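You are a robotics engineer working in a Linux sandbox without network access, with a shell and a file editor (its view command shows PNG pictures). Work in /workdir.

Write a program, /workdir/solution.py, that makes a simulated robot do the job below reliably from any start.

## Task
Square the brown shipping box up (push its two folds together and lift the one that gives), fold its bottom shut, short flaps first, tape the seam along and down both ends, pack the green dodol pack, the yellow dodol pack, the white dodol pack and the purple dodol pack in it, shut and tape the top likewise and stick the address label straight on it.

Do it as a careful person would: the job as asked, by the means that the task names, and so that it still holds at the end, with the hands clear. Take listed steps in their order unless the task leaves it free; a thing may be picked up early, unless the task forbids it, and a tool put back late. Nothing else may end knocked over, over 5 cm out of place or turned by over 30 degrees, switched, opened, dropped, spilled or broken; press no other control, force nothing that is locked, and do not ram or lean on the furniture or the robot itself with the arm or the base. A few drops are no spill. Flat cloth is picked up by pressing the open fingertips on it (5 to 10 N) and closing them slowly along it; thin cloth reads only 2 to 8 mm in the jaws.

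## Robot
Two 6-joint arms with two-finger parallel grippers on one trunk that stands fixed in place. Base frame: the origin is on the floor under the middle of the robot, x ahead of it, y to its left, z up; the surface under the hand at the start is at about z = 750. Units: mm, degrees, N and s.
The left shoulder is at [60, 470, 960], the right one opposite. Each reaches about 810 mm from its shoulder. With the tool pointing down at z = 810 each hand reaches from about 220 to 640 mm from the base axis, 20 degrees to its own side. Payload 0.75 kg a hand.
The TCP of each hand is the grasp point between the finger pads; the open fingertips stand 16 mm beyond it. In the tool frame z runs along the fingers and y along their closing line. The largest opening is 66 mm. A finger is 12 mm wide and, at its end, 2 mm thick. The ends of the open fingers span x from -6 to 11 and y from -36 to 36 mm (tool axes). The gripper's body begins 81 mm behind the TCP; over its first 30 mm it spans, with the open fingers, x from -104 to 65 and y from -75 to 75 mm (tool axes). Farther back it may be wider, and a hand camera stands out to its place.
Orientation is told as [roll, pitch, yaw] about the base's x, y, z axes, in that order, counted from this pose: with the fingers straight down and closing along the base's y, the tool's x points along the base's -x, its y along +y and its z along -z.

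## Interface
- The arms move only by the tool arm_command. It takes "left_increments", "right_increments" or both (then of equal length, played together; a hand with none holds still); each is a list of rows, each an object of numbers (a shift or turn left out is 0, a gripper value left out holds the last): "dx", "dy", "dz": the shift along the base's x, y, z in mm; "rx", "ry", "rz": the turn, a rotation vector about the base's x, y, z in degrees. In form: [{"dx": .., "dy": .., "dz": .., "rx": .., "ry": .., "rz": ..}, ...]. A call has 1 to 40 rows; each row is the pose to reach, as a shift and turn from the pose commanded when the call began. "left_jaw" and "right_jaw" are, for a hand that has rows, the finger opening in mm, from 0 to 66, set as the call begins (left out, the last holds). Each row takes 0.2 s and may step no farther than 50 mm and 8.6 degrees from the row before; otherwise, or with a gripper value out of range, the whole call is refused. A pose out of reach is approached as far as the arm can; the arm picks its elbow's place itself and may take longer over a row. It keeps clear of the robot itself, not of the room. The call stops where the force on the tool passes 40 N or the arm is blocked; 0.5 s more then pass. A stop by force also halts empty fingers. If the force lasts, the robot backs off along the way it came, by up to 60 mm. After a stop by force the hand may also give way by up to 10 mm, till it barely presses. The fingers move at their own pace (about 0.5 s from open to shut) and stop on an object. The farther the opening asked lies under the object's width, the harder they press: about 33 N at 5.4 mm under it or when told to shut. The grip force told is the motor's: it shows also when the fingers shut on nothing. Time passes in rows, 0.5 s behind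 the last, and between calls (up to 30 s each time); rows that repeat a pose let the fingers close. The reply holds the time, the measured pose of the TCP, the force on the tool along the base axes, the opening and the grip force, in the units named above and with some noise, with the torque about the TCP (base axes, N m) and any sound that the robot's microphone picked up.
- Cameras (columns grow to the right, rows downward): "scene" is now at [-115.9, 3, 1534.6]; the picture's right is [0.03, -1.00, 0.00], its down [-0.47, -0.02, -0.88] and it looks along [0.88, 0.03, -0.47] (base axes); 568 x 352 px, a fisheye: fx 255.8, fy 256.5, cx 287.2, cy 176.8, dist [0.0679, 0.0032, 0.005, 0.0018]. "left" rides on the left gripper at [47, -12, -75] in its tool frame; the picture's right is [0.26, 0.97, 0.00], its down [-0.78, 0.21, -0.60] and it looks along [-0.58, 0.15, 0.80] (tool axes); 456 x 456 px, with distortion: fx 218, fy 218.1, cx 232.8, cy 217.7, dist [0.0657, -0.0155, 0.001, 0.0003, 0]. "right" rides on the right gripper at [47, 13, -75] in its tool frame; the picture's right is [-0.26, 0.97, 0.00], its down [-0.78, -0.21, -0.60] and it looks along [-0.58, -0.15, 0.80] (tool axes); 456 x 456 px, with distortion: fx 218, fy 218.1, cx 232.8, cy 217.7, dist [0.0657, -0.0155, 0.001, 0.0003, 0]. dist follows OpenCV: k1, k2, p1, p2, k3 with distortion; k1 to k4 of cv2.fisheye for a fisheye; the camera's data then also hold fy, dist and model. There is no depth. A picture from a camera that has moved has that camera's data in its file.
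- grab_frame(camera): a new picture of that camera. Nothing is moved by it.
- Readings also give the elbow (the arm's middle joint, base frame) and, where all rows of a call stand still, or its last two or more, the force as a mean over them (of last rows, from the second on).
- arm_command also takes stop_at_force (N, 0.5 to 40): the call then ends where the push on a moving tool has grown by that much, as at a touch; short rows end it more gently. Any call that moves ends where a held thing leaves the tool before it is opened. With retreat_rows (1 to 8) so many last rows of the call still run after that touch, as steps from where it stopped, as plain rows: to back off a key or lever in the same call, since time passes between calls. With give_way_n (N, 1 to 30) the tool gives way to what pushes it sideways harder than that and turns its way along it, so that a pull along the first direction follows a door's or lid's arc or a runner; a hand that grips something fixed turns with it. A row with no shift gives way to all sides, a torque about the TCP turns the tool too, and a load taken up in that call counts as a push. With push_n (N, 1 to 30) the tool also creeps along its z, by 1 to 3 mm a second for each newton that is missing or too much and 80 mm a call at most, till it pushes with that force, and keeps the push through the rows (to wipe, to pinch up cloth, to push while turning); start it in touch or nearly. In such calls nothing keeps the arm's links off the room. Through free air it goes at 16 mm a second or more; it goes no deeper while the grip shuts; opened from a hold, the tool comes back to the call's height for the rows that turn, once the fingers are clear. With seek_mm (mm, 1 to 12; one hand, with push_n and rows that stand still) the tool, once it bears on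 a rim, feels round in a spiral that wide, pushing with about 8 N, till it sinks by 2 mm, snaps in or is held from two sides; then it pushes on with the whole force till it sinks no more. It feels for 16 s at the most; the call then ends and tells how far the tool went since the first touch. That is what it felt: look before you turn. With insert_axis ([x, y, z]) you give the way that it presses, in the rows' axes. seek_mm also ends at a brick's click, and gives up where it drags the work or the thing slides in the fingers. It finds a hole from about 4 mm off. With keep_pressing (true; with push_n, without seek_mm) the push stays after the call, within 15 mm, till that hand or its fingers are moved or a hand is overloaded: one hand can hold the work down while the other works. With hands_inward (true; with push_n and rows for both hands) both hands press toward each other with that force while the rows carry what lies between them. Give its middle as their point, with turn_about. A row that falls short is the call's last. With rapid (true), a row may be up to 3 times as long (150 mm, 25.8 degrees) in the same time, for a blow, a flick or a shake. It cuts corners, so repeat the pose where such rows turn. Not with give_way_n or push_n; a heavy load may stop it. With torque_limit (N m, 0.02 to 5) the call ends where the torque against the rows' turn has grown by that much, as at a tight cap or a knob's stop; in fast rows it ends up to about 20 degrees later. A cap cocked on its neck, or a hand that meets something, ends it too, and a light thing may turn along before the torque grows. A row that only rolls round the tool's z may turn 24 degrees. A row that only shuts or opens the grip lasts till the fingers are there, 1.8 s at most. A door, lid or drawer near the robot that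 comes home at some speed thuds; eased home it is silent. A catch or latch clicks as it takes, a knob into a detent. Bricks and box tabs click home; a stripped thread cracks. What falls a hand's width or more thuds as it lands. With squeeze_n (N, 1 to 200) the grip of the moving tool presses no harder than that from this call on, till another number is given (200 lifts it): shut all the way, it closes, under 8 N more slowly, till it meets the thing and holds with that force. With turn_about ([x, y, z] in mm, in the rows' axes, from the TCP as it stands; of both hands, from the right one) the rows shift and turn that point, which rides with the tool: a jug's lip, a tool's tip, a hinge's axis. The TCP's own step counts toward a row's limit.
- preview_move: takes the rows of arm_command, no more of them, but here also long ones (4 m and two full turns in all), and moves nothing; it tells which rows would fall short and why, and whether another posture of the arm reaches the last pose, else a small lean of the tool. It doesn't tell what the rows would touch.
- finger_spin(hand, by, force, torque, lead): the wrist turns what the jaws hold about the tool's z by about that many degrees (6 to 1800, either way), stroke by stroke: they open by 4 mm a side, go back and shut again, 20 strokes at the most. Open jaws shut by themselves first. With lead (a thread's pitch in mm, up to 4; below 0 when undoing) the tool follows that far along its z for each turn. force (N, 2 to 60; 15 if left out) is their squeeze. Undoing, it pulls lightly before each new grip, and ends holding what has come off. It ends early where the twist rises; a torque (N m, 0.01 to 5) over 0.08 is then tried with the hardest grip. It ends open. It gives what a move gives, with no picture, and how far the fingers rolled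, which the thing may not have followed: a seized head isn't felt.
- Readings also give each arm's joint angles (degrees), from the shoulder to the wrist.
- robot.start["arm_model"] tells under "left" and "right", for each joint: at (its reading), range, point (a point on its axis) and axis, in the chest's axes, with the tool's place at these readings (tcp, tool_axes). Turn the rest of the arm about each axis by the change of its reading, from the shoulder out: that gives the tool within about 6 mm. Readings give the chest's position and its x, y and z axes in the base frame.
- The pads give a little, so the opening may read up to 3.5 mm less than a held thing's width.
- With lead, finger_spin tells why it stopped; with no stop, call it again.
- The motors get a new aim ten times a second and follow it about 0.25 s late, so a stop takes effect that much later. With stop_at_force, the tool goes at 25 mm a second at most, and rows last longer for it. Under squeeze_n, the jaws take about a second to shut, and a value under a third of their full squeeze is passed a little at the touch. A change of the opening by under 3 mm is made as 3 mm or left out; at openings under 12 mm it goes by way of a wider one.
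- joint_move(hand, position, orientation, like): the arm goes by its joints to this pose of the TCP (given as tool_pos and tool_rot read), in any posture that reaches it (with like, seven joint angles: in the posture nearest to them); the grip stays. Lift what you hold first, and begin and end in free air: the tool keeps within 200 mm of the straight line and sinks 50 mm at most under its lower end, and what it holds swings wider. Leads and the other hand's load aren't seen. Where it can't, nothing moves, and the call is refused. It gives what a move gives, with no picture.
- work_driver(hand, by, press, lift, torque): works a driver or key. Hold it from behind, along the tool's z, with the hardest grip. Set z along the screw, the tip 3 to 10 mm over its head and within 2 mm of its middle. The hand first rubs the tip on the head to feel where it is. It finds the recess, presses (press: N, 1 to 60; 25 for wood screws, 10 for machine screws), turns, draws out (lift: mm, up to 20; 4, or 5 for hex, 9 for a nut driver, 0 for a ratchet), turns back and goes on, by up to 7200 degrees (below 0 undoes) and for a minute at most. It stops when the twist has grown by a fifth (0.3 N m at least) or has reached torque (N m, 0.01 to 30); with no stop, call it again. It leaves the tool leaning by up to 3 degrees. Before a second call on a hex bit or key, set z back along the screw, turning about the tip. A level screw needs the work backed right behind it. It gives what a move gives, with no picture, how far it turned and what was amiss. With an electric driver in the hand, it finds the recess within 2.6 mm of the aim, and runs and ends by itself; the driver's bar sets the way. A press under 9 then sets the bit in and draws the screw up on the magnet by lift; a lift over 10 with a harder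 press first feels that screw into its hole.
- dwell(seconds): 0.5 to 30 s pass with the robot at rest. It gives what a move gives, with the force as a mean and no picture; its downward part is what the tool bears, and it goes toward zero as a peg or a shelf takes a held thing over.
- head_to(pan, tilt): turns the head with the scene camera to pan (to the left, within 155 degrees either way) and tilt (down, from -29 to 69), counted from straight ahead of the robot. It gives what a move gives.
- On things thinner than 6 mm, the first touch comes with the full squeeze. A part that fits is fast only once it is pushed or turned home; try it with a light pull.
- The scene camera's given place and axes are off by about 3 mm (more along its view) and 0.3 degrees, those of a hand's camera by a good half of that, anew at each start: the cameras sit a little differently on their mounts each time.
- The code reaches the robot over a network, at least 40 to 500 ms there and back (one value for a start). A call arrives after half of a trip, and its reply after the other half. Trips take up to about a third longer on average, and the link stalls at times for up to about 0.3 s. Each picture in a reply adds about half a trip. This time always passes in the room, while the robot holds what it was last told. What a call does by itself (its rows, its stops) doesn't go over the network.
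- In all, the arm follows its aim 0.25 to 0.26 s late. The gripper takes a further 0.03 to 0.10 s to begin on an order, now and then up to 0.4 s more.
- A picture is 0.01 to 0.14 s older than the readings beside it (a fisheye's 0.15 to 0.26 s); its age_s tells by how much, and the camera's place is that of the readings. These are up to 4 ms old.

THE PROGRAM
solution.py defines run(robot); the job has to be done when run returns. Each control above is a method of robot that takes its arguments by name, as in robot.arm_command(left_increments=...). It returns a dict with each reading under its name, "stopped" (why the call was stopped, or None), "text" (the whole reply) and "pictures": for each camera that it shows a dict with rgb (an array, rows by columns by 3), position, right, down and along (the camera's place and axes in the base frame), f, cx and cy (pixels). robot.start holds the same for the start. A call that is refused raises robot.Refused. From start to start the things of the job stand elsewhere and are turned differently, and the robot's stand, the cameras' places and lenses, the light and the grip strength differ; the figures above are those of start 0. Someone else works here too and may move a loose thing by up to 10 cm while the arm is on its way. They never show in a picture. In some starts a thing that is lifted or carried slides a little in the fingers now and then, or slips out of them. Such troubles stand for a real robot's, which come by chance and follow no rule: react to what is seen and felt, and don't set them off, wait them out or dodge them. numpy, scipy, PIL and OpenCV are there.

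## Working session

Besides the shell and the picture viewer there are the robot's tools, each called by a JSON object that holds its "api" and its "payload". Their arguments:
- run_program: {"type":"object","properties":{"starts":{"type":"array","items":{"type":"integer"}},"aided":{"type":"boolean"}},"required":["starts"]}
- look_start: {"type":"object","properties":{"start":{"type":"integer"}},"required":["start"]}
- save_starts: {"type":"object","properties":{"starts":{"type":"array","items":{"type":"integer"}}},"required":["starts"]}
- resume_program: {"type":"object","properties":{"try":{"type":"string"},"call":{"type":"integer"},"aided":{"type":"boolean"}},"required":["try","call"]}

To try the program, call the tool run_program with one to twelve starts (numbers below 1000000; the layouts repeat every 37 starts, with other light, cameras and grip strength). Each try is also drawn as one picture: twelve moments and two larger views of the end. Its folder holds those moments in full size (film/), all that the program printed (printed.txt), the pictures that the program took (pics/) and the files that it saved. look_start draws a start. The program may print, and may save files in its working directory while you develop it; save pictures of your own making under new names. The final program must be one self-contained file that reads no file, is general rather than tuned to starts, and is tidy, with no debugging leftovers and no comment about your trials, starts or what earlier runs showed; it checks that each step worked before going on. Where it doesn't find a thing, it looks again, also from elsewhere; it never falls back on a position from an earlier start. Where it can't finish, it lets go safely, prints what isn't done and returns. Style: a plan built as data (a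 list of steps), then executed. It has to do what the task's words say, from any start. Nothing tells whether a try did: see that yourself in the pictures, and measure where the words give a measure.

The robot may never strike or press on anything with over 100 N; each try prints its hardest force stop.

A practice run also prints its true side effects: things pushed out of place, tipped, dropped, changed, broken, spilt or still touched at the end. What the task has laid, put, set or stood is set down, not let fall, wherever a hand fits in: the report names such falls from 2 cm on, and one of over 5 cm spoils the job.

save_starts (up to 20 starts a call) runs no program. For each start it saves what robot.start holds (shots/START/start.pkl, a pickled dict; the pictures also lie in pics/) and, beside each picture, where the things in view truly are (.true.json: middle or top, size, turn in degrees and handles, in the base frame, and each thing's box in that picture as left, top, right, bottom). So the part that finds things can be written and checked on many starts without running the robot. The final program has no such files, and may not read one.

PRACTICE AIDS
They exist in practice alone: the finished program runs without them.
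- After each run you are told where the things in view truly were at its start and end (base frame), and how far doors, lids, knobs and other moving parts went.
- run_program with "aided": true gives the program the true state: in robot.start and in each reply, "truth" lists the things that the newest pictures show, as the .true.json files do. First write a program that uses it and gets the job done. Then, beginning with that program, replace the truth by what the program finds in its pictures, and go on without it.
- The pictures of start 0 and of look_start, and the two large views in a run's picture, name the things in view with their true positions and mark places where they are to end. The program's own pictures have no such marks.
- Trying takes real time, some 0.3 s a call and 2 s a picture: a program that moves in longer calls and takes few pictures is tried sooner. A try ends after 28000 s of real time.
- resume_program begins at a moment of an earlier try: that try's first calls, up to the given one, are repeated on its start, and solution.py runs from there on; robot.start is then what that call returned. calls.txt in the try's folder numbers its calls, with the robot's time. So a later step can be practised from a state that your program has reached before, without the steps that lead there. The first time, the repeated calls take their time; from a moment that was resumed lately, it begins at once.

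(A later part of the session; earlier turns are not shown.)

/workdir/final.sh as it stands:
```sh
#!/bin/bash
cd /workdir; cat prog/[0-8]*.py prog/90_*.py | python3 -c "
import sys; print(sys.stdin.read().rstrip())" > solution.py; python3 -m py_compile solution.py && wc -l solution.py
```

{"api": "run_program", "payload": {"starts": [67,30,39], "aided": true}}

```text
start 67: the program ran to its end; ended at 631 s after 197 calls; force stops 0; side effects: order soursop is still touched; order ginger is still touched; order coconut is still touched; order yam is still touched; picture: runs/118_start67/film.png
truly, at the start (base frame, mm): brown shipping box middle [416.0, -146.0, 752.0], turned -65.0 degrees; green dodol pack middle [291.0, 175.0, 768.0], turned -92.0 degrees; brown shipping box inside top [378.0, -164.0, 833.0], turned -65.0 degrees; yellow dodol pack middle [306.0, 61.0, 768.0], turned 36.0 degrees; white dodol pack middle [495.0, 168.0, 768.0], turned -12.0 degrees; purple dodol pack middle [407.0, 102.0, 768.0], turned -87.0 degrees; address label middle [622.0, 124.0, 825.0], turned -70.0 degrees; brown shipping box left bottom flap middle [327.0, -155.0, 758.0], turned to 0.0 degrees (shut 90.0, open 0.0); brown shipping box left wall middle [403.0, -119.0, 758.0], turned to 2.0 degrees (shut 90.0, open 0.0); brown shipping box front bottom flap middle [336.0, -184.0, 752.0], turned to 0.0 degrees (shut 90.0, open 0.0); brown shipping box left top flap middle [480.0, -82.0, 758.0], turned to 0.0 degrees (shut 90.0, open 0.0); brown shipping box front top flap middle [497.0, -108.0, 752.0], turned to 0.0 degrees (shut 90.0, open 0.0); brown shipping box back bottom flap middle [404.0, -328.0, 761.0], turned to 0.0 degrees (shut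 90.0, open 0.0); brown shipping box back wall middle [485.0, -290.0, 761.0], turned to 178.0 degrees (shut 90.0, open 0.0); brown shipping box back top flap middle [565.0, -252.0, 761.0], turned to 0.0 degrees (shut 90.0, open 0.0); label feeder middle [658.0, 137.0, 787.0], turned -70.0 degrees
truly, at the end (base frame, mm): brown shipping box middle [290.0, -71.0, 879.0], turned -89.0 degrees; green dodol pack middle [58.0, 80.0, 851.0], turned -90.0 degrees; brown shipping box inside top [372.0, -69.0, 921.0], turned -89.0 degrees; yellow dodol pack middle [-41.0, 82.0, 851.0], turned -90.0 degrees; white dodol pack middle [57.0, 212.0, 851.0], turned -91.0 degrees; purple dodol pack middle [-40.0, 211.0, 851.0], turned -90.0 degrees; address label middle [622.0, 124.0, 825.0], turned -70.0 degrees; brown shipping box back bottom flap middle [454.0, -72.0, 968.0], turned to 0.2 degrees (shut 90.0, open 0.0); brown shipping box right bottom flap middle [374.0, -142.0, 923.0], turned to 89.9 degrees (shut 90.0, open 0.0); brown shipping box left bottom flap middle [370.0, 0.0, 924.0], turned to 88.5 degrees (shut 90.0, open 0.0); brown shipping box front bottom flap middle [290.0, -71.0, 968.0], turned to -0.4 degrees (shut 90.0, open 0.0); brown shipping box right wall middle [374.0, -183.0, 879.0], turned to 88.5 degrees (shut 90.0, open 0.0); brown shipping box left wall middle [370.0, 41.0, 879.0], turned to 88.5 degrees (shut 90.0, open 0.0); brown shipping box back wall middle [454.0, -72.0, 879.0], turned to 91.5 degrees (shut 90.0, open 0.0); brown shipping box back top flap middle [454.0, -72.0, 790.0], turned to 0.6 degrees (shut 90.0, open 0.0); brown shipping box front top flap middle [291.0, -71.0, 790.0], turned to 0.3 degrees (shut 90.0, open 0.0)
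truly, parts that move: brown shipping box left bottom flap turns from 90 (shut) to 0 (open) degrees: 0 at the start, 0 to 145.4 on the way, 88.5 at the end; brown shipping box left wall turns from 90 (shut) to 0 (open) degrees: 2 at the start, 2 to 135 on the way, 88.5 at the end; brown shipping box front bottom flap turns from 90 (shut) to 0 (open) degrees: 0 at the start, -0.4 to 0 on the way, -0.4 at the end; brown shipping box left top flap turns from 90 (shut) to 0 (open) degrees: 0 at the start, 0 to 0 on the way, 0 at the end; brown shipping box front top flap turns from 90 (shut) to 0 (open) degrees: 0 at the start, 0 to 0.3 on the way, 0.3 at the end; brown shipping box back bottom flap turns from 90 (shut) to 0 (open) degrees: 0 at the start, -2.1 to 1.3 on the way, 0.2 at the end; brown shipping box back wall turns from 90 (shut) to 0 (open) degrees: 178 at the start, 45 to 178 on the way, 91.5 at the end; brown shipping box back top flap turns from 90 (shut) to 0 (open) degrees: 0 at the start, 0 to 0.6 on the way, 0.6 at the end
box b 375 -72 -91 sq 90 [0 0 1 0] TRUE sq 89 [0 0 0 0] err -0.3 1.0 0.0 yaw -0.2 tilt 0

start 30: the program ran to its end; ended at 632 s after 194 calls; force stops 0; side effects: order soursop is still touched; order ginger is still touched; order coconut is still touched; order yam is still touched; picture: runs/118_start30/film.png
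truly, at the start (base frame, mm): brown shipping box middle [416.0, -146.0, 752.0], turned -65.0 degrees; green dodol pack middle [291.0, 175.0, 768.0], turned -92.0 degrees; brown shipping box inside top [378.0, -164.0, 833.0], turned -65.0 degrees; yellow dodol pack middle [306.0, 61.0, 768.0], turned 36.0 degrees; white dodol pack middle [495.0, 168.0, 768.0], turned -12.0 degrees; purple dodol pack middle [407.0, 102.0, 768.0], turned -87.0 degrees; address label middle [622.0, 124.0, 825.0], turned -70.0 degrees; brown shipping box left bottom flap middle [327.0, -155.0, 758.0], turned to 0.0 degrees (shut 90.0, open 0.0); brown shipping box front bottom flap middle [336.0, -184.0, 752.0], turned to 0.0 degrees (shut 90.0, open 0.0); brown shipping box left wall middle [403.0, -119.0, 758.0], turned to 2.0 degrees (shut 90.0, open 0.0); brown shipping box left top flap middle [480.0, -83.0, 758.0], turned to 0.0 degrees (shut 90.0, open 0.0); brown shipping box front top flap middle [497.0, -108.0, 752.0], turned to 0.0 degrees (shut 90.0, open 0.0); brown shipping box back bottom flap middle [404.0, -329.0, 761.0], turned to 0.0 degrees (shut 90.0, open 0.0); brown shipping box back wall middle [485.0, -291.0, 761.0], turned to 178.0 degrees (shut 90.0, open 0.0); brown shipping box back top flap middle [565.0, -253.0, 761.0], turned to 0.0 degrees (shut 90.0, open 0.0); label feeder middle [658.0, 137.0, 787.0], turned -70.0 degrees
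truly, at the end (base frame, mm): brown shipping box middle [297.0, -69.0, 879.0], turned -89.0 degrees; green dodol pack middle [60.0, 80.0, 851.0], turned -90.0 degrees; brown shipping box inside top [379.0, -67.0, 921.0], turned -89.0 degrees; yellow dodol pack middle [-40.0, 84.0, 851.0], turned -90.0 degrees; white dodol pack middle [61.0, 214.0, 851.0], turned -90.0 degrees; purple dodol pack middle [-39.0, 213.0, 851.0], turned -90.0 degrees; address label middle [622.0, 124.0, 825.0], turned -70.0 degrees; brown shipping box back bottom flap middle [460.0, -71.0, 968.0], turned to 0.2 degrees (shut 90.0, open 0.0); brown shipping box right bottom flap middle [381.0, -141.0, 924.0], turned to 89.4 degrees (shut 90.0, open 0.0); brown shipping box left bottom flap middle [376.0, 1.0, 924.0], turned to 89.1 degrees (shut 90.0, open 0.0); brown shipping box front bottom flap middle [297.0, -69.0, 968.0], turned to -0.3 degrees (shut 90.0, open 0.0); brown shipping box right wall middle [381.0, -182.0, 879.0], turned to 88.2 degrees (shut 90.0, open 0.0); brown shipping box left wall middle [377.0, 42.0, 879.0], turned to 88.2 degrees (shut 90.0, open 0.0); brown shipping box back wall middle [461.0, -71.0, 879.0], turned to 91.8 degrees (shut 90.0, open 0.0); brown shipping box back top flap middle [460.0, -71.0, 790.0], turned to 0.2 degrees (shut 90.0, open 0.0); brown shipping box front top flap middle [298.0, -69.0, 790.0], turned to 1.0 degrees (shut 90.0, open 0.0)
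truly, parts that move: brown shipping box left bottom flap turns from 90 (shut) to 0 (open) degrees: 0 at the start, 0 to 146.3 on the way, 89.1 at the end; brown shipping box front bottom flap turns from 90 (shut) to 0 (open) degrees: 0 at the start, -0.3 to 0.1 on the way, -0.3 at the end; brown shipping box left wall turns from 90 (shut) to 0 (open) degrees: 2 at the start, 2 to 135 on the way, 88.2 at the end; brown shipping box left top flap turns from 90 (shut) to 0 (open) degrees: 0 at the start, 0 to 0 on the way, 0 at the end; brown shipping box front top flap turns from 90 (shut) to 0 (open) degrees: 0 at the start, 0 to 1 on the way, 1 at the end; brown shipping box back bottom flap turns from 90 (shut) to 0 (open) degrees: 0 at the start, -2 to 1 on the way, 0.2 at the end; brown shipping box back wall turns from 90 (shut) to 0 (open) degrees: 178 at the start, 45 to 178 on the way, 91.8 at the end; brown shipping box back top flap turns from 90 (shut) to 0 (open) degrees: 0 at the start, 0 to 0.2 on the way, 0.2 at the end
box b 380 -70 -90 sq 91 [0 0 1 1] TRUE sq 89 [0 0 0 0] err -0.6 0.2 -0.0 yaw -0.1 tilt 0

start 39: the program ran to its end; ended at 600 s after 202 calls; force stops 0; side effects: order soursop is still touched; order ginger is still touched; order coconut is still touched; order yam is still touched; picture: runs/118_start39/film.png
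truly, at the start (base frame, mm): brown shipping box middle [440.0, -197.0, 752.0], turned -90.0 degrees; green dodol pack middle [330.0, 93.0, 768.0], turned -3.0 degrees; brown shipping box inside top [398.0, -197.0, 833.0], turned -90.0 degrees; yellow dodol pack middle [297.0, -28.0, 768.0], turned 76.0 degrees; white dodol pack middle [474.0, 119.0, 768.0], turned 170.0 degrees; purple dodol pack middle [420.0, -30.0, 768.0], turned 162.0 degrees; address label middle [563.0, 58.0, 825.0], turned -90.0 degrees; brown shipping box left bottom flap middle [355.0, -167.0, 758.0], turned to 0.0 degrees (shut 90.0, open 0.0); brown shipping box front bottom flap middle [351.0, -197.0, 752.0], turned to 0.0 degrees (shut 90.0, open 0.0); brown shipping box left wall middle [440.0, -167.0, 758.0], turned to 2.0 degrees (shut 90.0, open 0.0); label feeder middle [601.0, 58.0, 787.0], turned -90.0 degrees; brown shipping box back bottom flap middle [351.0, -357.0, 761.0], turned to 0.0 degrees (shut 90.0, open 0.0); brown shipping box left top flap middle [525.0, -167.0, 758.0], turned to 0.0 degrees (shut 90.0, open 0.0); brown shipping box front top flap middle [529.0, -197.0, 752.0], turned to 0.0 degrees (shut 90.0, open 0.0); brown shipping box back wall middle [440.0, -357.0, 761.0], turned to 178.0 degrees (shut 90.0, open 0.0); brown shipping box back top flap middle [529.0, -357.0, 761.0], turned to 0.0 degrees (shut 90.0, open 0.0)
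truly, at the end (base frame, mm): brown shipping box middle [290.0, -69.0, 879.0], turned -89.0 degrees; green dodol pack middle [59.0, 81.0, 851.0], turned -90.0 degrees; brown shipping box inside top [372.0, -69.0, 921.0], turned -89.0 degrees; yellow dodol pack middle [-40.0, 83.0, 851.0], turned 90.0 degrees; white dodol pack middle [60.0, 215.0, 851.0], turned 90.0 degrees; purple dodol pack middle [-38.0, 217.0, 851.0], turned 90.0 degrees; address label middle [563.0, 58.0, 825.0], turned -90.0 degrees; brown shipping box back bottom flap middle [454.0, -70.0, 968.0], turned to 0.6 degrees (shut 90.0, open 0.0); brown shipping box right bottom flap middle [374.0, -141.0, 924.0], turned to 89.5 degrees (shut 90.0, open 0.0); brown shipping box left bottom flap middle [371.0, 1.0, 924.0], turned to 89.0 degrees (shut 90.0, open 0.0); brown shipping box front bottom flap middle [290.0, -70.0, 968.0], turned to -0.8 degrees (shut 90.0, open 0.0); brown shipping box right wall middle [374.0, -182.0, 879.0], turned to 89.0 degrees (shut 90.0, open 0.0); brown shipping box left wall middle [371.0, 42.0, 879.0], turned to 89.0 degrees (shut 90.0, open 0.0); brown shipping box back wall middle [454.0, -70.0, 879.0], turned to 91.0 degrees (shut 90.0, open 0.0); brown shipping box back top flap middle [454.0, -70.0, 790.0], turned to -0.4 degrees (shut 90.0, open 0.0); brown shipping box front top flap middle [292.0, -69.0, 790.0], turned to 2.1 degrees (shut 90.0, open 0.0)
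truly, parts that move: brown shipping box left bottom flap turns from 90 (shut) to 0 (open) degrees: 0 at the start, 0 to 146.2 on the way, 89 at the end; brown shipping box front bottom flap turns from 90 (shut) to 0 (open) degrees: 0 at the start, -0.8 to 0.3 on the way, -0.8 at the end; brown shipping box left wall turns from 90 (shut) to 0 (open) degrees: 2 at the start, 2 to 135 on the way, 89 at the end; brown shipping box back bottom flap turns from 90 (shut) to 0 (open) degrees: 0 at the start, -4.5 to 1 on the way, 0.6 at the end; brown shipping box left top flap turns from 90 (shut) to 0 (open) degrees: 0 at the start, 0 to 0 on the way, -0 at the end; brown shipping box front top flap turns from 90 (shut) to 0 (open) degrees: 0 at the start, 0 to 2.1 on the way, 2.1 at the end; brown shipping box back wall turns from 90 (shut) to 0 (open) degrees: 178 at the start, 45 to 178 on the way, 91 at the end; brown shipping box back top flap turns from 90 (shut) to 0 (open) degrees: 0 at the start, -0.4 to 0.5 on the way, -0.4 at the end
[55 g moved]box b 375 -69 -90 sq 90 [0 0 3 1] TRUE sq 90 [0 0 1 0] err 1.2 1.5 0.0 yaw -0.2 tilt 0
```

```bash
cd /workdir && ./final.sh && awk 'length>120' solution.py | wc -l && python3 -m pyflakes solution.py 2>/dev/null | head; cp solution.py old/final119.py; rm -rf old/prog119; cp -r prog old/prog119
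```

```text
2670 solution.py
0
```

{"api": "run_program", "payload": {"starts": [73,74,75,76,77,78,79,80,82,83,84,85]}}

```text
start 73: the program ran to its end; ended at 1624 s after 546 calls; force stops 0; side effects: none; picture: runs/119_start73/film.png
truly, at the start (base frame, mm): green dodol pack middle [331.0, 97.0, 768.0], turned 21.0 degrees; brown shipping box inside top [463.0, -230.0, 833.0], turned -105.0 degrees; yellow dodol pack middle [309.0, -19.0, 768.0], turned 23.0 degrees; white dodol pack middle [467.0, 73.0, 768.0], turned 5.0 degrees; purple dodol pack middle [475.0, -30.0, 768.0], turned -51.0 degrees; address label middle [569.0, -19.0, 825.0], turned -84.0 degrees; brown shipping box left bottom flap middle [430.0, -189.0, 758.0], turned to 0.0 degrees (shut 90.0, open 0.0); brown shipping box front bottom flap middle [418.0, -217.0, 752.0], turned to 0.0 degrees (shut 90.0, open 0.0); brown shipping box left wall middle [511.0, -212.0, 758.0], turned to 2.0 degrees (shut 90.0, open 0.0); brown shipping box back bottom flap middle [375.0, -371.0, 761.0], turned to 0.0 degrees (shut 90.0, open 0.0); brown shipping box back wall middle [461.0, -395.0, 761.0], turned to 178.0 degrees (shut 90.0, open 0.0); label feeder middle [607.0, -15.0, 787.0], turned -84.0 degrees; brown shipping box left top flap middle [593.0, -234.0, 758.0], turned to 0.0 degrees (shut 90.0, open 0.0); brown shipping box front top flap middle [589.0, -265.0, 752.0], turned to 0.0 degrees (shut 90.0, open 0.0); brown shipping box back top flap middle [546.0, -419.0, 761.0], turned to 0.0 degrees (shut 90.0, open 0.0)
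truly, at the end (base frame, mm): brown shipping box middle [399.0, -106.0, 800.0], turned -13.0 degrees; address label middle [391.0, -152.0, 850.0], turned -105.0 degrees; red tape gun middle [526.0, -616.0, 779.0], turned 12.0 degrees; brown shipping box back top flap middle [377.0, -228.0, 848.0], turned to 90.2 degrees (shut 90.0, open 0.0)
truly, parts that move: brown shipping box left bottom flap turns from 90 (shut) to 0 (open) degrees: 0 at the start, 0 to 146.3 on the way, 89.7 at the end; brown shipping box front bottom flap turns from 90 (shut) to 0 (open) degrees: 0 at the start, -3.9 to 90.3 on the way, 90 at the end; brown shipping box left wall turns from 90 (shut) to 0 (open) degrees: 2 at the start, 2 to 135 on the way, 87.8 at the end; brown shipping box back bottom flap turns from 90 (shut) to 0 (open) degrees: 0 at the start, -2 to 90.3 on the way, 90 at the end; brown shipping box back wall turns from 90 (shut) to 0 (open) degrees: 178 at the start, 45 to 178 on the way, 92.2 at the end; brown shipping box left top flap turns from 90 (shut) to 0 (open) degrees: 0 at the start, 0 to 99.2 on the way, 89.9 at the end; brown shipping box front top flap turns from 90 (shut) to 0 (open) degrees: 0 at the start, -34.4 to 90.5 on the way, 90.2 at the end; brown shipping box back top flap turns from 90 (shut) to 0 (open) degrees: 0 at the start, -36.1 to 90.3 on the way, 90.2 at the end
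Trying to put the packs aside: a move was stopped: stopped in row 6 (left hand): the held thing left the tool; the commanded pose is now the measured one.
The box is packed, taped and labelled.

start 74: the program ran to its end; ended at 1454 s after 493 calls; force stops 0; side effects: none; picture: runs/119_start74/film.png
truly, at the start (base frame, mm): brown shipping box middle [398.0, -185.0, 752.0], turned -73.0 degrees; green dodol pack middle [355.0, 161.0, 768.0], turned -10.0 degrees; brown shipping box inside top [358.0, -198.0, 833.0], turned -73.0 degrees; yellow dodol pack middle [401.0, 51.0, 768.0], turned 33.0 degrees; white dodol pack middle [463.0, 162.0, 768.0], turned 0.0 degrees; purple dodol pack middle [519.0, 53.0, 768.0], turned 5.0 degrees; address label middle [643.0, 88.0, 825.0], turned -78.0 degrees; brown shipping box left bottom flap middle [308.0, -182.0, 758.0], turned to 0.0 degrees (shut 90.0, open 0.0); brown shipping box left wall middle [389.0, -156.0, 758.0], turned to 2.0 degrees (shut 90.0, open 0.0); brown shipping box front bottom flap middle [313.0, -212.0, 752.0], turned to 0.0 degrees (shut 90.0, open 0.0); brown shipping box left top flap middle [470.0, -131.0, 758.0], turned to 0.0 degrees (shut 90.0, open 0.0); brown shipping box front top flap middle [483.0, -159.0, 752.0], turned to 0.0 degrees (shut 90.0, open 0.0); brown shipping box back bottom flap middle [361.0, -364.0, 761.0], turned to 0.0 degrees (shut 90.0, open 0.0); brown shipping box back wall middle [446.0, -338.0, 761.0], turned to 178.0 degrees (shut 90.0, open 0.0); brown shipping box back top flap middle [531.0, -311.0, 761.0], turned to 0.0 degrees (shut 90.0, open 0.0)
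truly, at the end (base frame, mm): brown shipping box middle [417.0, 33.0, 800.0], turned -25.0 degrees; address label middle [398.0, -11.0, 850.0], turned -116.0 degrees; red tape gun middle [552.0, -538.0, 779.0], turned 16.0 degrees
truly, parts that move: brown shipping box left bottom flap turns from 90 (shut) to 0 (open) degrees: 0 at the start, 0 to 146 on the way, 89.7 at the end; brown shipping box left wall turns from 90 (shut) to 0 (open) degrees: 2 at the start, 2 to 135 on the way, 88.8 at the end; brown shipping box front bottom flap turns from 90 (shut) to 0 (open) degrees: 0 at the start, -2.4 to 90.3 on the way, 90 at the end; brown shipping box left top flap turns from 90 (shut) to 0 (open) degrees: 0 at the start, 0 to 99.5 on the way, 90 at the end; brown shipping box front top flap turns from 90 (shut) to 0 (open) degrees: 0 at the start, -33.6 to 90.7 on the way, 90.3 at the end; brown shipping box back bottom flap turns from 90 (shut) to 0 (open) degrees: 0 at the start, -2.1 to 90.3 on the way, 90 at the end; brown shipping box back wall turns from 90 (shut) to 0 (open) degrees: 178 at the start, 45 to 178 on the way, 91.2 at the end; brown shipping box back top flap turns from 90 (shut) to 0 (open) degrees: 0 at the start, -35 to 90.3 on the way, 90.2 at the end
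The box is packed, taped and labelled.

start 75: the program ran to its end; ended at 1552 s after 507 calls; force stops 0; side effects: none; picture: runs/119_start75/film.png
truly, at the start (base frame, mm): green dodol pack middle [357.0, 235.0, 768.0], turned -7.0 degrees; brown shipping box inside top [410.0, -88.0, 833.0], turned -102.0 degrees; yellow dodol pack middle [368.0, 123.0, 768.0], turned 85.0 degrees; white dodol pack middle [465.0, 229.0, 768.0], turned 118.0 degrees; purple dodol pack middle [478.0, 116.0, 768.0], turned -70.0 degrees; address label middle [629.0, 223.0, 825.0], turned -113.0 degrees; brown shipping box left bottom flap middle [375.0, -50.0, 758.0], turned to 0.0 degrees (shut 90.0, open 0.0); brown shipping box front bottom flap middle [365.0, -78.0, 752.0], turned to 0.0 degrees (shut 90.0, open 0.0); brown shipping box left wall middle [458.0, -68.0, 758.0], turned to 2.0 degrees (shut 90.0, open 0.0); brown shipping box back bottom flap middle [331.0, -235.0, 761.0], turned to 0.0 degrees (shut 90.0, open 0.0); brown shipping box back wall middle [418.0, -254.0, 761.0], turned to 178.0 degrees (shut 90.0, open 0.0); brown shipping box left top flap middle [541.0, -86.0, 758.0], turned to 0.0 degrees (shut 90.0, open 0.0); brown shipping box front top flap middle [538.0, -116.0, 752.0], turned to 0.0 degrees (shut 90.0, open 0.0); brown shipping box back top flap middle [505.0, -272.0, 761.0], turned to 0.0 degrees (shut 90.0, open 0.0)
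truly, at the end (base frame, mm): brown shipping box middle [412.0, 35.0, 800.0], turned -25.0 degrees; address label middle [393.0, -5.0, 850.0], turned -114.0 degrees
truly, parts that move: brown shipping box left bottom flap turns from 90 (shut) to 0 (open) degrees: 0 at the start, -0.7 to 146.4 on the way, 89.7 at the end; brown shipping box front bottom flap turns from 90 (shut) to 0 (open) degrees: 0 at the start, -2.5 to 90.3 on the way, 90 at the end; brown shipping box left wall turns from 90 (shut) to 0 (open) degrees: 2 at the start, 2 to 135 on the way, 87.6 at the end; brown shipping box back bottom flap turns from 90 (shut) to 0 (open) degrees: 0 at the start, -2 to 90.3 on the way, 90 at the end; brown shipping box back wall turns from 90 (shut) to 0 (open) degrees: 178 at the start, 45 to 178 on the way, 92.4 at the end; brown shipping box left top flap turns from 90 (shut) to 0 (open) degrees: 0 at the start, -0.8 to 100 on the way, 90 at the end; brown shipping box front top flap turns from 90 (shut) to 0 (open) degrees: 0 at the start, -32.7 to 90.5 on the way, 90.2 at the end; brown shipping box back top flap turns from 90 (shut) to 0 (open) degrees: 0 at the start, -35.5 to 90.3 on the way, 90.2 at the end
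The box is packed, taped and labelled.

start 76: the program ran to its end; ended at 1630 s after 546 calls; force stops 0; side effects: none; picture: runs/119_start76/film.png
truly, at the start (base frame, mm): brown shipping box middle [440.0, -198.0, 752.0], turned -90.0 degrees; green dodol pack middle [330.0, 92.0, 768.0], turned -3.0 degrees; brown shipping box inside top [398.0, -198.0, 833.0], turned -90.0 degrees; yellow dodol pack middle [297.0, -28.0, 768.0], turned 76.0 degrees; white dodol pack middle [474.0, 119.0, 768.0], turned 170.0 degrees; purple dodol pack middle [420.0, -30.0, 768.0], turned 162.0 degrees; address label middle [563.0, 57.0, 825.0], turned -90.0 degrees; brown shipping box back wall middle [440.0, -357.0, 761.0], turned to 178.0 degrees (shut 90.0, open 0.0); brown shipping box back bottom flap middle [351.0, -357.0, 761.0], turned to 0.0 degrees (shut 90.0, open 0.0); brown shipping box back top flap middle [529.0, -357.0, 761.0], turned to 0.0 degrees (shut 90.0, open 0.0); brown shipping box left wall middle [440.0, -167.0, 758.0], turned to 2.0 degrees (shut 90.0, open 0.0); brown shipping box front bottom flap middle [351.0, -198.0, 752.0], turned to 0.0 degrees (shut 90.0, open 0.0); brown shipping box front top flap middle [529.0, -198.0, 752.0], turned to 0.0 degrees (shut 90.0, open 0.0); brown shipping box left bottom flap middle [355.0, -167.0, 758.0], turned to 0.0 degrees (shut 90.0, open 0.0); brown shipping box left top flap middle [525.0, -167.0, 758.0], turned to 0.0 degrees (shut 90.0, open 0.0); label feeder middle [601.0, 58.0, 787.0], turned -90.0 degrees
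truly, at the end (base frame, mm): brown shipping box middle [413.0, 7.0, 800.0], turned -25.0 degrees; address label middle [394.0, -36.0, 850.0], turned -117.0 degrees; red tape gun middle [465.0, -599.0, 779.0], turned 9.0 degrees
truly, parts that move: brown shipping box back wall turns from 90 (shut) to 0 (open) degrees: 178 at the start, 45 to 178 on the way, 92.4 at the end; brown shipping box back bottom flap turns from 90 (shut) to 0 (open) degrees: 0 at the start, -4.6 to 90.3 on the way, 90 at the end; brown shipping box back top flap turns from 90 (shut) to 0 (open) degrees: 0 at the start, -38.9 to 90.3 on the way, 90.2 at the end; brown shipping box left wall turns from 90 (shut) to 0 (open) degrees: 2 at the start, 2 to 135 on the way, 87.6 at the end; brown shipping box front bottom flap turns from 90 (shut) to 0 (open) degrees: 0 at the start, -2.4 to 90.3 on the way, 90 at the end; brown shipping box front top flap turns from 90 (shut) to 0 (open) degrees: 0 at the start, -33.4 to 90.5 on the way, 90.2 at the end; brown shipping box left bottom flap turns from 90 (shut) to 0 (open) degrees: 0 at the start, 0 to 146 on the way, 89.7 at the end; brown shipping box left top flap turns from 90 (shut) to 0 (open) degrees: 0 at the start, 0 to 99.9 on the way, 90 at the end
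Trying to put the packs aside: a move was stopped: stopped in row 6 (left hand): the held thing left the tool; the commanded pose is now the measured one.
Trying to shut and tape the bottom: a move was stopped: stopped in row 11 (right hand): the held thing left the tool; the commanded pose is now the measured one.
The box is packed, taped and labelled.

start 77: the program ran to its end; ended at 1648 s after 505 calls; force stops 0; side effects: none; picture: runs/119_start77/film.png
truly, at the start (base frame, mm): brown shipping box middle [490.0, -97.0, 752.0], turned -90.0 degrees; green dodol pack middle [404.0, 181.0, 768.0], turned 104.0 degrees; brown shipping box inside top [448.0, -97.0, 833.0], turned -90.0 degrees; yellow dodol pack middle [380.0, 98.0, 768.0], turned 0.0 degrees; white dodol pack middle [498.0, 193.0, 768.0], turned 3.0 degrees; purple dodol pack middle [506.0, 117.0, 768.0], turned 165.0 degrees; address label middle [613.0, 158.0, 825.0], turned -90.0 degrees; brown shipping box left bottom flap middle [405.0, -67.0, 758.0], turned to 0.0 degrees (shut 90.0, open 0.0); brown shipping box front bottom flap middle [401.0, -97.0, 752.0], turned to 0.0 degrees (shut 90.0, open 0.0); brown shipping box left wall middle [490.0, -67.0, 758.0], turned to 2.0 degrees (shut 90.0, open 0.0); brown shipping box back bottom flap middle [401.0, -257.0, 761.0], turned to 0.0 degrees (shut 90.0, open 0.0); brown shipping box back wall middle [490.0, -257.0, 761.0], turned to 178.0 degrees (shut 90.0, open 0.0); brown shipping box left top flap middle [575.0, -67.0, 758.0], turned to 0.0 degrees (shut 90.0, open 0.0); brown shipping box front top flap middle [579.0, -97.0, 752.0], turned to 0.0 degrees (shut 90.0, open 0.0); brown shipping box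 back top flap middle [579.0, -257.0, 761.0], turned to 0.0 degrees (shut 90.0, open 0.0); label feeder middle [651.0, 158.0, 787.0], turned -90.0 degrees
truly, at the end (base frame, mm): brown shipping box middle [412.0, 30.0, 800.0], turned -27.0 degrees; address label middle [398.0, -11.0, 850.0], turned -118.0 degrees; red tape gun middle [514.0, -506.0, 779.0], turned 10.0 degrees
truly, parts that move: brown shipping box left bottom flap turns from 90 (shut) to 0 (open) degrees: 0 at the start, 0 to 145.8 on the way, 89.7 at the end; brown shipping box front bottom flap turns from 90 (shut) to 0 (open) degrees: 0 at the start, -2.2 to 90.3 on the way, 90 at the end; brown shipping box left wall turns from 90 (shut) to 0 (open) degrees: 2 at the start, 2 to 135 on the way, 87.6 at the end; brown shipping box back bottom flap turns from 90 (shut) to 0 (open) degrees: 0 at the start, -2 to 90.3 on the way, 90 at the end; brown shipping box back wall turns from 90 (shut) to 0 (open) degrees: 178 at the start, 45 to 178 on the way, 92.4 at the end; brown shipping box left top flap turns from 90 (shut) to 0 (open) degrees: 0 at the start, 0 to 99.4 on the way, 90 at the end; brown shipping box front top flap turns from 90 (shut) to 0 (open) degrees: 0 at the start, -31.6 to 90.5 on the way, 90.2 at the end; brown shipping box back top flap turns from 90 (shut) to 0 (open) degrees: 0 at the start, -34.7 to 90.3 on the way, 90.2 at the end
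The box is packed, taped and labelled.

start 78: the program ran to its end; ended at 1537 s after 498 calls; force stops 0; side effects: none; picture: runs/119_start78/film.png
truly, at the start (base frame, mm): green dodol pack middle [395.0, 219.0, 768.0], turned 7.0 degrees; brown shipping box inside top [448.0, -98.0, 833.0], turned -90.0 degrees; yellow dodol pack middle [345.0, 133.0, 768.0], turned -146.0 degrees; white dodol pack middle [504.0, 176.0, 768.0], turned 169.0 degrees; purple dodol pack middle [498.0, 98.0, 768.0], turned 6.0 degrees; address label middle [613.0, 157.0, 825.0], turned -90.0 degrees; brown shipping box left bottom flap middle [405.0, -67.0, 758.0], turned to 0.0 degrees (shut 90.0, open 0.0); brown shipping box front bottom flap middle [401.0, -98.0, 752.0], turned to 0.0 degrees (shut 90.0, open 0.0); brown shipping box back bottom flap middle [401.0, -257.0, 761.0], turned to 0.0 degrees (shut 90.0, open 0.0); brown shipping box left wall middle [490.0, -67.0, 758.0], turned to 2.0 degrees (shut 90.0, open 0.0); brown shipping box back wall middle [490.0, -257.0, 761.0], turned to 178.0 degrees (shut 90.0, open 0.0); brown shipping box left top flap middle [575.0, -67.0, 758.0], turned to 0.0 degrees (shut 90.0, open 0.0); brown shipping box front top flap middle [579.0, -98.0, 752.0], turned to 0.0 degrees (shut 90.0, open 0.0); brown shipping box back top flap middle [579.0, -257.0, 761.0], turned to 0.0 degrees (shut 90.0, open 0.0); label feeder middle [651.0, 158.0, 787.0], turned -90.0 degrees
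truly, at the end (base frame, mm): brown shipping box middle [413.0, 35.0, 800.0], turned -25.0 degrees; address label middle [395.0, -6.0, 850.0], turned -115.0 degrees; red tape gun middle [512.0, -502.0, 779.0], turned 10.0 degrees
truly, parts that move: brown shipping box left bottom flap turns from 90 (shut) to 0 (open) degrees: 0 at the start, 0 to 145.8 on the way, 89.7 at the end; brown shipping box front bottom flap turns from 90 (shut) to 0 (open) degrees: 0 at the start, -2.4 to 90.3 on the way, 90 at the end; brown shipping box back bottom flap turns from 90 (shut) to 0 (open) degrees: 0 at the start, -2 to 90.3 on the way, 90 at the end; brown shipping box left wall turns from 90 (shut) to 0 (open) degrees: 2 at the start, 2 to 135 on the way, 88.4 at the end; brown shipping box back wall turns from 90 (shut) to 0 (open) degrees: 178 at the start, 45 to 178 on the way, 91.6 at the end; brown shipping box left top flap turns from 90 (shut) to 0 (open) degrees: 0 at the start, 0 to 99.4 on the way, 90 at the end; brown shipping box front top flap turns from 90 (shut) to 0 (open) degrees: 0 at the start, -32.3 to 90.6 on the way, 90.3 at the end; brown shipping box back top flap turns from 90 (shut) to 0 (open) degrees: 0 at the start, -35.5 to 90.3 on the way, 90.2 at the end
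The box is packed, taped and labelled.

start 79: the program ran to its end; ended at 1715 s after 512 calls; force stops 1, the hardest at 42 N; side effects: none; picture: runs/119_start79/film.png
truly, at the start (base frame, mm): brown shipping box middle [440.0, -97.0, 752.0], turned -90.0 degrees; green dodol pack middle [330.0, 193.0, 768.0], turned -3.0 degrees; brown shipping box inside top [398.0, -97.0, 833.0], turned -90.0 degrees; yellow dodol pack middle [301.0, 71.0, 768.0], turned -49.0 degrees; white dodol pack middle [479.0, 140.0, 768.0], turned -172.0 degrees; purple dodol pack middle [456.0, 53.0, 768.0], turned 2.0 degrees; address label middle [563.0, 158.0, 825.0], turned -90.0 degrees; brown shipping box left bottom flap middle [355.0, -67.0, 758.0], turned to 0.0 degrees (shut 90.0, open 0.0); brown shipping box front bottom flap middle [351.0, -97.0, 752.0], turned to 0.0 degrees (shut 90.0, open 0.0); brown shipping box left wall middle [440.0, -67.0, 758.0], turned to 2.0 degrees (shut 90.0, open 0.0); brown shipping box back bottom flap middle [351.0, -257.0, 761.0], turned to 0.0 degrees (shut 90.0, open 0.0); brown shipping box left top flap middle [525.0, -67.0, 758.0], turned to 0.0 degrees (shut 90.0, open 0.0); brown shipping box front top flap middle [529.0, -97.0, 752.0], turned to 0.0 degrees (shut 90.0, open 0.0); brown shipping box back wall middle [440.0, -257.0, 761.0], turned to 178.0 degrees (shut 90.0, open 0.0); label feeder middle [601.0, 158.0, 787.0], turned -90.0 degrees; brown shipping box back top flap middle [529.0, -257.0, 761.0], turned to 0.0 degrees (shut 90.0, open 0.0)
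truly, at the end (base frame, mm): brown shipping box middle [416.0, 31.0, 800.0], turned -26.0 degrees; address label middle [397.0, -12.0, 850.0], turned -116.0 degrees; red tape gun middle [462.0, -499.0, 779.0], turned 12.0 degrees
truly, parts that move: brown shipping box left bottom flap turns from 90 (shut) to 0 (open) degrees: 0 at the start, 0 to 146.1 on the way, 89.7 at the end; brown shipping box front bottom flap turns from 90 (shut) to 0 (open) degrees: 0 at the start, -2.2 to 90.3 on the way, 90 at the end; brown shipping box left wall turns from 90 (shut) to 0 (open) degrees: 2 at the start, 2 to 135 on the way, 88.5 at the end; brown shipping box back bottom flap turns from 90 (shut) to 0 (open) degrees: 0 at the start, -2 to 90.3 on the way, 90 at the end; brown shipping box left top flap turns from 90 (shut) to 0 (open) degrees: 0 at the start, 0 to 99.6 on the way, 90 at the end; brown shipping box front top flap turns from 90 (shut) to 0 (open) degrees: 0 at the start, -34.2 to 90.6 on the way, 90.3 at the end; brown shipping box back wall turns from 90 (shut) to 0 (open) degrees: 178 at the start, 45 to 178 on the way, 91.5 at the end; brown shipping box back top flap turns from 90 (shut) to 0 (open) degrees: 0 at the start, -38.4 to 90.3 on the way, 90.2 at the end
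Trying to square the box up: a move was stopped: stopped in row 9 (right hand): the force on the tool passed its limit at 42 N (the readings are from after the stop); the commanded pose is now the measured one.
The box is packed, taped and labelled.

start 80: the program ran to its end; ended at 1561 s after 518 calls; force stops 0; side effects: none; picture: runs/119_start80/film.png
truly, at the start (base frame, mm): brown shipping box middle [497.0, -223.0, 752.0], turned -121.0 degrees; green dodol pack middle [367.0, 128.0, 768.0], turned -56.0 degrees; brown shipping box inside top [461.0, -201.0, 833.0], turned -121.0 degrees; yellow dodol pack middle [428.0, 13.0, 768.0], turned 108.0 degrees; white dodol pack middle [485.0, 157.0, 768.0], turned 2.0 degrees; purple dodol pack middle [526.0, 27.0, 768.0], turned -48.0 degrees; address label middle [641.0, 118.0, 825.0], turned -105.0 degrees; brown shipping box left bottom flap middle [439.0, -154.0, 758.0], turned to 0.0 degrees (shut 90.0, open 0.0); brown shipping box front bottom flap middle [421.0, -178.0, 752.0], turned to 0.0 degrees (shut 90.0, open 0.0); brown shipping box back bottom flap middle [339.0, -315.0, 761.0], turned to 0.0 degrees (shut 90.0, open 0.0); brown shipping box left wall middle [512.0, -197.0, 758.0], turned to 2.0 degrees (shut 90.0, open 0.0); label feeder middle [677.0, 108.0, 787.0], turned -105.0 degrees; brown shipping box back wall middle [416.0, -360.0, 761.0], turned to 178.0 degrees (shut 90.0, open 0.0); brown shipping box left top flap middle [586.0, -240.0, 758.0], turned to 0.0 degrees (shut 90.0, open 0.0); brown shipping box front top flap middle [574.0, -268.0, 752.0], turned to 0.0 degrees (shut 90.0, open 0.0); brown shipping box back top flap middle [492.0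, -406.0, 761.0], turned to 0.0 degrees (shut 90.0, open 0.0)
truly, at the end (base frame, mm): brown shipping box middle [416.0, 36.0, 800.0], turned -26.0 degrees; address label middle [394.0, -4.0, 850.0], turned -116.0 degrees; red tape gun middle [536.0, -561.0, 779.0], turned 8.0 degrees
truly, parts that move: brown shipping box left bottom flap turns from 90 (shut) to 0 (open) degrees: 0 at the start, 0 to 145.8 on the way, 89.7 at the end; brown shipping box front bottom flap turns from 90 (shut) to 0 (open) degrees: 0 at the start, -2.3 to 90.3 on the way, 90 at the end; brown shipping box back bottom flap turns from 90 (shut) to 0 (open) degrees: 0 at the start, -3.9 to 90.3 on the way, 90 at the end; brown shipping box left wall turns from 90 (shut) to 0 (open) degrees: 2 at the start, 2 to 135 on the way, 88.6 at the end; brown shipping box back wall turns from 90 (shut) to 0 (open) degrees: 178 at the start, 45 to 178 on the way, 91.4 at the end; brown shipping box left top flap turns from 90 (shut) to 0 (open) degrees: 0 at the start, 0 to 99.8 on the way, 90 at the end; brown shipping box front top flap turns from 90 (shut) to 0 (open) degrees: 0 at the start, -32.2 to 90.7 on the way, 90.3 at the end; brown shipping box back top flap turns from 90 (shut) to 0 (open) degrees: 0 at the start, -37.5 to 90.3 on the way, 90.2 at the end
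The box is packed, taped and labelled.

start 82: the program ran to its end; ended at 1727 s after 531 calls; force stops 0; side effects: none; picture: runs/119_start82/film.png
truly, at the start (base frame, mm): brown shipping box middle [473.0, -80.0, 752.0], turned -67.0 degrees; green dodol pack middle [409.0, 222.0, 768.0], turned -10.0 degrees; brown shipping box inside top [434.0, -96.0, 833.0], turned -67.0 degrees; yellow dodol pack middle [426.0, 128.0, 768.0], turned 105.0 degrees; white dodol pack middle [525.0, 267.0, 768.0], turned 156.0 degrees; purple dodol pack middle [540.0, 156.0, 768.0], turned -76.0 degrees; address label middle [643.0, 184.0, 825.0], turned -90.0 degrees; brown shipping box left bottom flap middle [383.0, -86.0, 758.0], turned to 0.0 degrees (shut 90.0, open 0.0); brown shipping box front bottom flap middle [391.0, -115.0, 752.0], turned to 0.0 degrees (shut 90.0, open 0.0); brown shipping box left wall middle [461.0, -52.0, 758.0], turned to 2.0 degrees (shut 90.0, open 0.0); brown shipping box left top flap middle [539.0, -19.0, 758.0], turned to 0.0 degrees (shut 90.0, open 0.0); label feeder middle [681.0, 184.0, 787.0], turned -90.0 degrees; brown shipping box back bottom flap middle [455.0, -262.0, 761.0], turned to 0.0 degrees (shut 90.0, open 0.0); brown shipping box front top flap middle [555.0, -45.0, 752.0], turned to 0.0 degrees (shut 90.0, open 0.0); brown shipping box back wall middle [536.0, -227.0, 761.0], turned to 178.0 degrees (shut 90.0, open 0.0)
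truly, at the end (base frame, mm): brown shipping box middle [413.0, 36.0, 800.0], turned -23.0 degrees; address label middle [395.0, -6.0, 850.0], turned -112.0 degrees
truly, parts that move: brown shipping box left bottom flap turns from 90 (shut) to 0 (open) degrees: 0 at the start, 0 to 148.7 on the way, 89.7 at the end; brown shipping box front bottom flap turns from 90 (shut) to 0 (open) degrees: 0 at the start, -4.8 to 90.4 on the way, 90 at the end; brown shipping box left wall turns from 90 (shut) to 0 (open) degrees: 2 at the start, 2 to 135 on the way, 88.7 at the end; brown shipping box left top flap turns from 90 (shut) to 0 (open) degrees: 0 at the start, 0 to 99.7 on the way, 90 at the end; brown shipping box back bottom flap turns from 90 (shut) to 0 (open) degrees: 0 at the start, -2 to 90.4 on the way, 90 at the end; brown shipping box front top flap turns from 90 (shut) to 0 (open) degrees: 0 at the start, -34 to 90.7 on the way, 90.3 at the end; brown shipping box back wall turns from 90 (shut) to 0 (open) degrees: 178 at the start, 45 to 178 on the way, 91.3 at the end; brown shipping box back top flap turns from 90 (shut) to 0 (open) degrees: 0 at the start, -35.2 to 90.3 on the way, 90.2 at the end
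The box is packed, taped and labelled.

start 83: the program ran to its end; ended at 1508 s after 497 calls; force stops 0; side effects: none; picture: runs/119_start83/film.png
truly, at the start (base frame, mm): green dodol pack middle [345.0, 128.0, 768.0], turned -173.0 degrees; brown shipping box inside top [406.0, -213.0, 833.0], turned -93.0 degrees; yellow dodol pack middle [385.0, 14.0, 768.0], turned 17.0 degrees; white dodol pack middle [459.0, 144.0, 768.0], turned 86.0 degrees; purple dodol pack middle [498.0, 35.0, 768.0], turned 7.0 degrees; address label middle [600.0, 83.0, 825.0], turned -104.0 degrees; brown shipping box left wall middle [450.0, -185.0, 758.0], turned to 2.0 degrees (shut 90.0, open 0.0); brown shipping box left bottom flap middle [365.0, -180.0, 758.0], turned to 0.0 degrees (shut 90.0, open 0.0); brown shipping box front bottom flap middle [359.0, -210.0, 752.0], turned to 0.0 degrees (shut 90.0, open 0.0); brown shipping box back wall middle [439.0, -375.0, 761.0], turned to 178.0 degrees (shut 90.0, open 0.0); brown shipping box left top flap middle [535.0, -190.0, 758.0], turned to 0.0 degrees (shut 90.0, open 0.0); brown shipping box front top flap middle [537.0, -220.0, 752.0], turned to 0.0 degrees (shut 90.0, open 0.0); brown shipping box back bottom flap middle [351.0, -370.0, 761.0], turned to 0.0 degrees (shut 90.0, open 0.0); brown shipping box back top flap middle [528.0, -380.0, 761.0], turned to 0.0 degrees (shut 90.0, open 0.0); red tape gun middle [546.0, -585.0, 779.0], turned 18.0 degrees; label feeder middle [637.0, 74.0, 787.0], turned -104.0 degrees
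truly, at the end (base frame, mm): brown shipping box middle [414.0, 38.0, 800.0], turned -26.0 degrees; address label middle [393.0, -3.0, 850.0], turned -115.0 degrees
truly, parts that move: brown shipping box left wall turns from 90 (shut) to 0 (open) degrees: 2 at the start, 2 to 135 on the way, 87.7 at the end; brown shipping box left bottom flap turns from 90 (shut) to 0 (open) degrees: 0 at the start, 0 to 146.2 on the way, 89.7 at the end; brown shipping box front bottom flap turns from 90 (shut) to 0 (open) degrees: 0 at the start, -2.3 to 90.3 on the way, 90 at the end; brown shipping box back wall turns from 90 (shut) to 0 (open) degrees: 178 at the start, 45 to 178 on the way, 92.3 at the end; brown shipping box left top flap turns from 90 (shut) to 0 (open) degrees: 0 at the start, 0 to 99.5 on the way, 90 at the end; brown shipping box front top flap turns from 90 (shut) to 0 (open) degrees: 0 at the start, -34 to 90.5 on the way, 90.3 at the end; brown shipping box back bottom flap turns from 90 (shut) to 0 (open) degrees: 0 at the start, -2 to 90.3 on the way, 90 at the end; brown shipping box back top flap turns from 90 (shut) to 0 (open) degrees: 0 at the start, -37.5 to 90.3 on the way, 90.2 at the end
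The box is packed, taped and labelled.

start 84: the program ran to its end; ended at 1507 s after 506 calls; force stops 0; side effects: none; picture: runs/119_start84/film.png
truly, at the start (base frame, mm): brown shipping box middle [522.0, -171.0, 752.0], turned -107.0 degrees; green dodol pack middle [391.0, 124.0, 768.0], turned -9.0 degrees; brown shipping box inside top [482.0, -158.0, 833.0], turned -107.0 degrees; yellow dodol pack middle [367.0, 23.0, 768.0], turned 98.0 degrees; white dodol pack middle [511.0, 133.0, 768.0], turned -3.0 degrees; purple dodol pack middle [525.0, 42.0, 768.0], turned 24.0 degrees; address label middle [669.0, 103.0, 825.0], turned -103.0 degrees; brown shipping box back bottom flap middle [390.0, -296.0, 761.0], turned to 0.0 degrees (shut 90.0, open 0.0); brown shipping box front bottom flap middle [438.0, -144.0, 752.0], turned to 0.0 degrees (shut 90.0, open 0.0); brown shipping box left bottom flap middle [450.0, -116.0, 758.0], turned to 0.0 degrees (shut 90.0, open 0.0); brown shipping box back wall middle [474.0, -323.0, 761.0], turned to 178.0 degrees (shut 90.0, open 0.0); brown shipping box left wall middle [531.0, -142.0, 758.0], turned to 2.0 degrees (shut 90.0, open 0.0); brown shipping box back top flap middle [559.0, -350.0, 761.0], turned to 0.0 degrees (shut 90.0, open 0.0); brown shipping box front top flap middle [607.0, -197.0, 752.0], turned to 0.0 degrees (shut 90.0, open 0.0); brown shipping box left top flap middle [612.0, -167.0, 758.0], turned to 0.0 degrees (shut 90.0, open 0.0); label feeder middle [706.0, 94.0, 787.0], turned -103.0 degrees
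truly, at the end (base frame, mm): brown shipping box middle [421.0, 30.0, 800.0], turned -28.0 degrees; address label middle [398.0, -10.0, 851.0], turned -118.0 degrees
truly, parts that move: brown shipping box back bottom flap turns from 90 (shut) to 0 (open) degrees: 0 at the start, -2 to 90.3 on the way, 90 at the end; brown shipping box front bottom flap turns from 90 (shut) to 0 (open) degrees: 0 at the start, -2.2 to 90.3 on the way, 90 at the end; brown shipping box left bottom flap turns from 90 (shut) to 0 (open) degrees: 0 at the start, 0 to 145.4 on the way, 89.7 at the end; brown shipping box back wall turns from 90 (shut) to 0 (open) degrees: 178 at the start, 45 to 178 on the way, 91.9 at the end; brown shipping box left wall turns from 90 (shut) to 0 (open) degrees: 2 at the start, 2 to 135 on the way, 88.1 at the end; brown shipping box back top flap turns from 90 (shut) to 0 (open) degrees: 0 at the start, -36 to 90.3 on the way, 90.2 at the end; brown shipping box front top flap turns from 90 (shut) to 0 (open) degrees: 0 at the start, -30.7 to 90.6 on the way, 90.3 at the end; brown shipping box left top flap turns from 90 (shut) to 0 (open) degrees: 0 at the start, 0 to 99.6 on the way, 90 at the end
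The box is packed, taped and labelled.

start 85: the program ran to its end; ended at 1575 s after 512 calls; force stops 0; side effects: none; picture: runs/119_start85/film.png
truly, at the start (base frame, mm): brown shipping box middle [490.0, -197.0, 752.0], turned -90.0 degrees; green dodol pack middle [339.0, 109.0, 768.0], turned 26.0 degrees; brown shipping box inside top [448.0, -197.0, 833.0], turned -90.0 degrees; yellow dodol pack middle [328.0, -37.0, 768.0], turned 105.0 degrees; white dodol pack middle [491.0, 111.0, 768.0], turned -54.0 degrees; purple dodol pack middle [498.0, -2.0, 768.0], turned 6.0 degrees; address label middle [613.0, 58.0, 825.0], turned -90.0 degrees; brown shipping box left bottom flap middle [405.0, -167.0, 758.0], turned to 0.0 degrees (shut 90.0, open 0.0); brown shipping box front bottom flap middle [401.0, -197.0, 752.0], turned to 0.0 degrees (shut 90.0, open 0.0); brown shipping box left wall middle [490.0, -167.0, 758.0], turned to 2.0 degrees (shut 90.0, open 0.0); brown shipping box back bottom flap middle [401.0, -357.0, 761.0], turned to 0.0 degrees (shut 90.0, open 0.0); brown shipping box back wall middle [490.0, -357.0, 761.0], turned to 178.0 degrees (shut 90.0, open 0.0); brown shipping box left top flap middle [575.0, -167.0, 758.0], turned to 0.0 degrees (shut 90.0, open 0.0); brown shipping box front top flap middle [579.0, -197.0, 752.0], turned to 0.0 degrees (shut 90.0, open 0.0); brown shipping box back top flap middle [579.0, -357.0, 761.0], turned to 0.0 degrees (shut 90.0, open 0.0); label feeder middle [651.0, 58.0, 787.0], turned -90.0 degrees
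truly, at the end (base frame, mm): address label middle [392.0, -7.0, 850.0], turned -117.0 degrees; red tape gun middle [512.0, -601.0, 779.0], turned 10.0 degrees
truly, parts that move: brown shipping box left bottom flap turns from 90 (shut) to 0 (open) degrees: 0 at the start, 0 to 146.6 on the way, 89.7 at the end; brown shipping box front bottom flap turns from 90 (shut) to 0 (open) degrees: 0 at the start, -3.1 to 90.3 on the way, 90 at the end; brown shipping box left wall turns from 90 (shut) to 0 (open) degrees: 2 at the start, 2 to 135 on the way, 87.6 at the end; brown shipping box back bottom flap turns from 90 (shut) to 0 (open) degrees: 0 at the start, -2.2 to 90.3 on the way, 90 at the end; brown shipping box back wall turns from 90 (shut) to 0 (open) degrees: 178 at the start, 45 to 178 on the way, 92.4 at the end; brown shipping box left top flap turns from 90 (shut) to 0 (open) degrees: 0 at the start, 0 to 99.4 on the way, 90 at the end; brown shipping box front top flap turns from 90 (shut) to 0 (open) degrees: 0 at the start, -33.3 to 90.5 on the way, 90.3 at the end; brown shipping box back top flap turns from 90 (shut) to 0 (open) degrees: 0 at the start, -33.1 to 90.3 on the way, 90.2 at the end
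The box is packed, taped and labelled.
```

```bash
cd /workdir; ls runs/119_start73/film; ls runs/119_start73/pics | wc -l
```

```text
00_0s.png
01_126s.png
02_277s.png
03_533s.png
04_738s.png
05_954s.png
06_1089s.png
07_1281s.png
08_1384s.png
09_1499s.png
10_1533s.png
11_1624s.png
306
```

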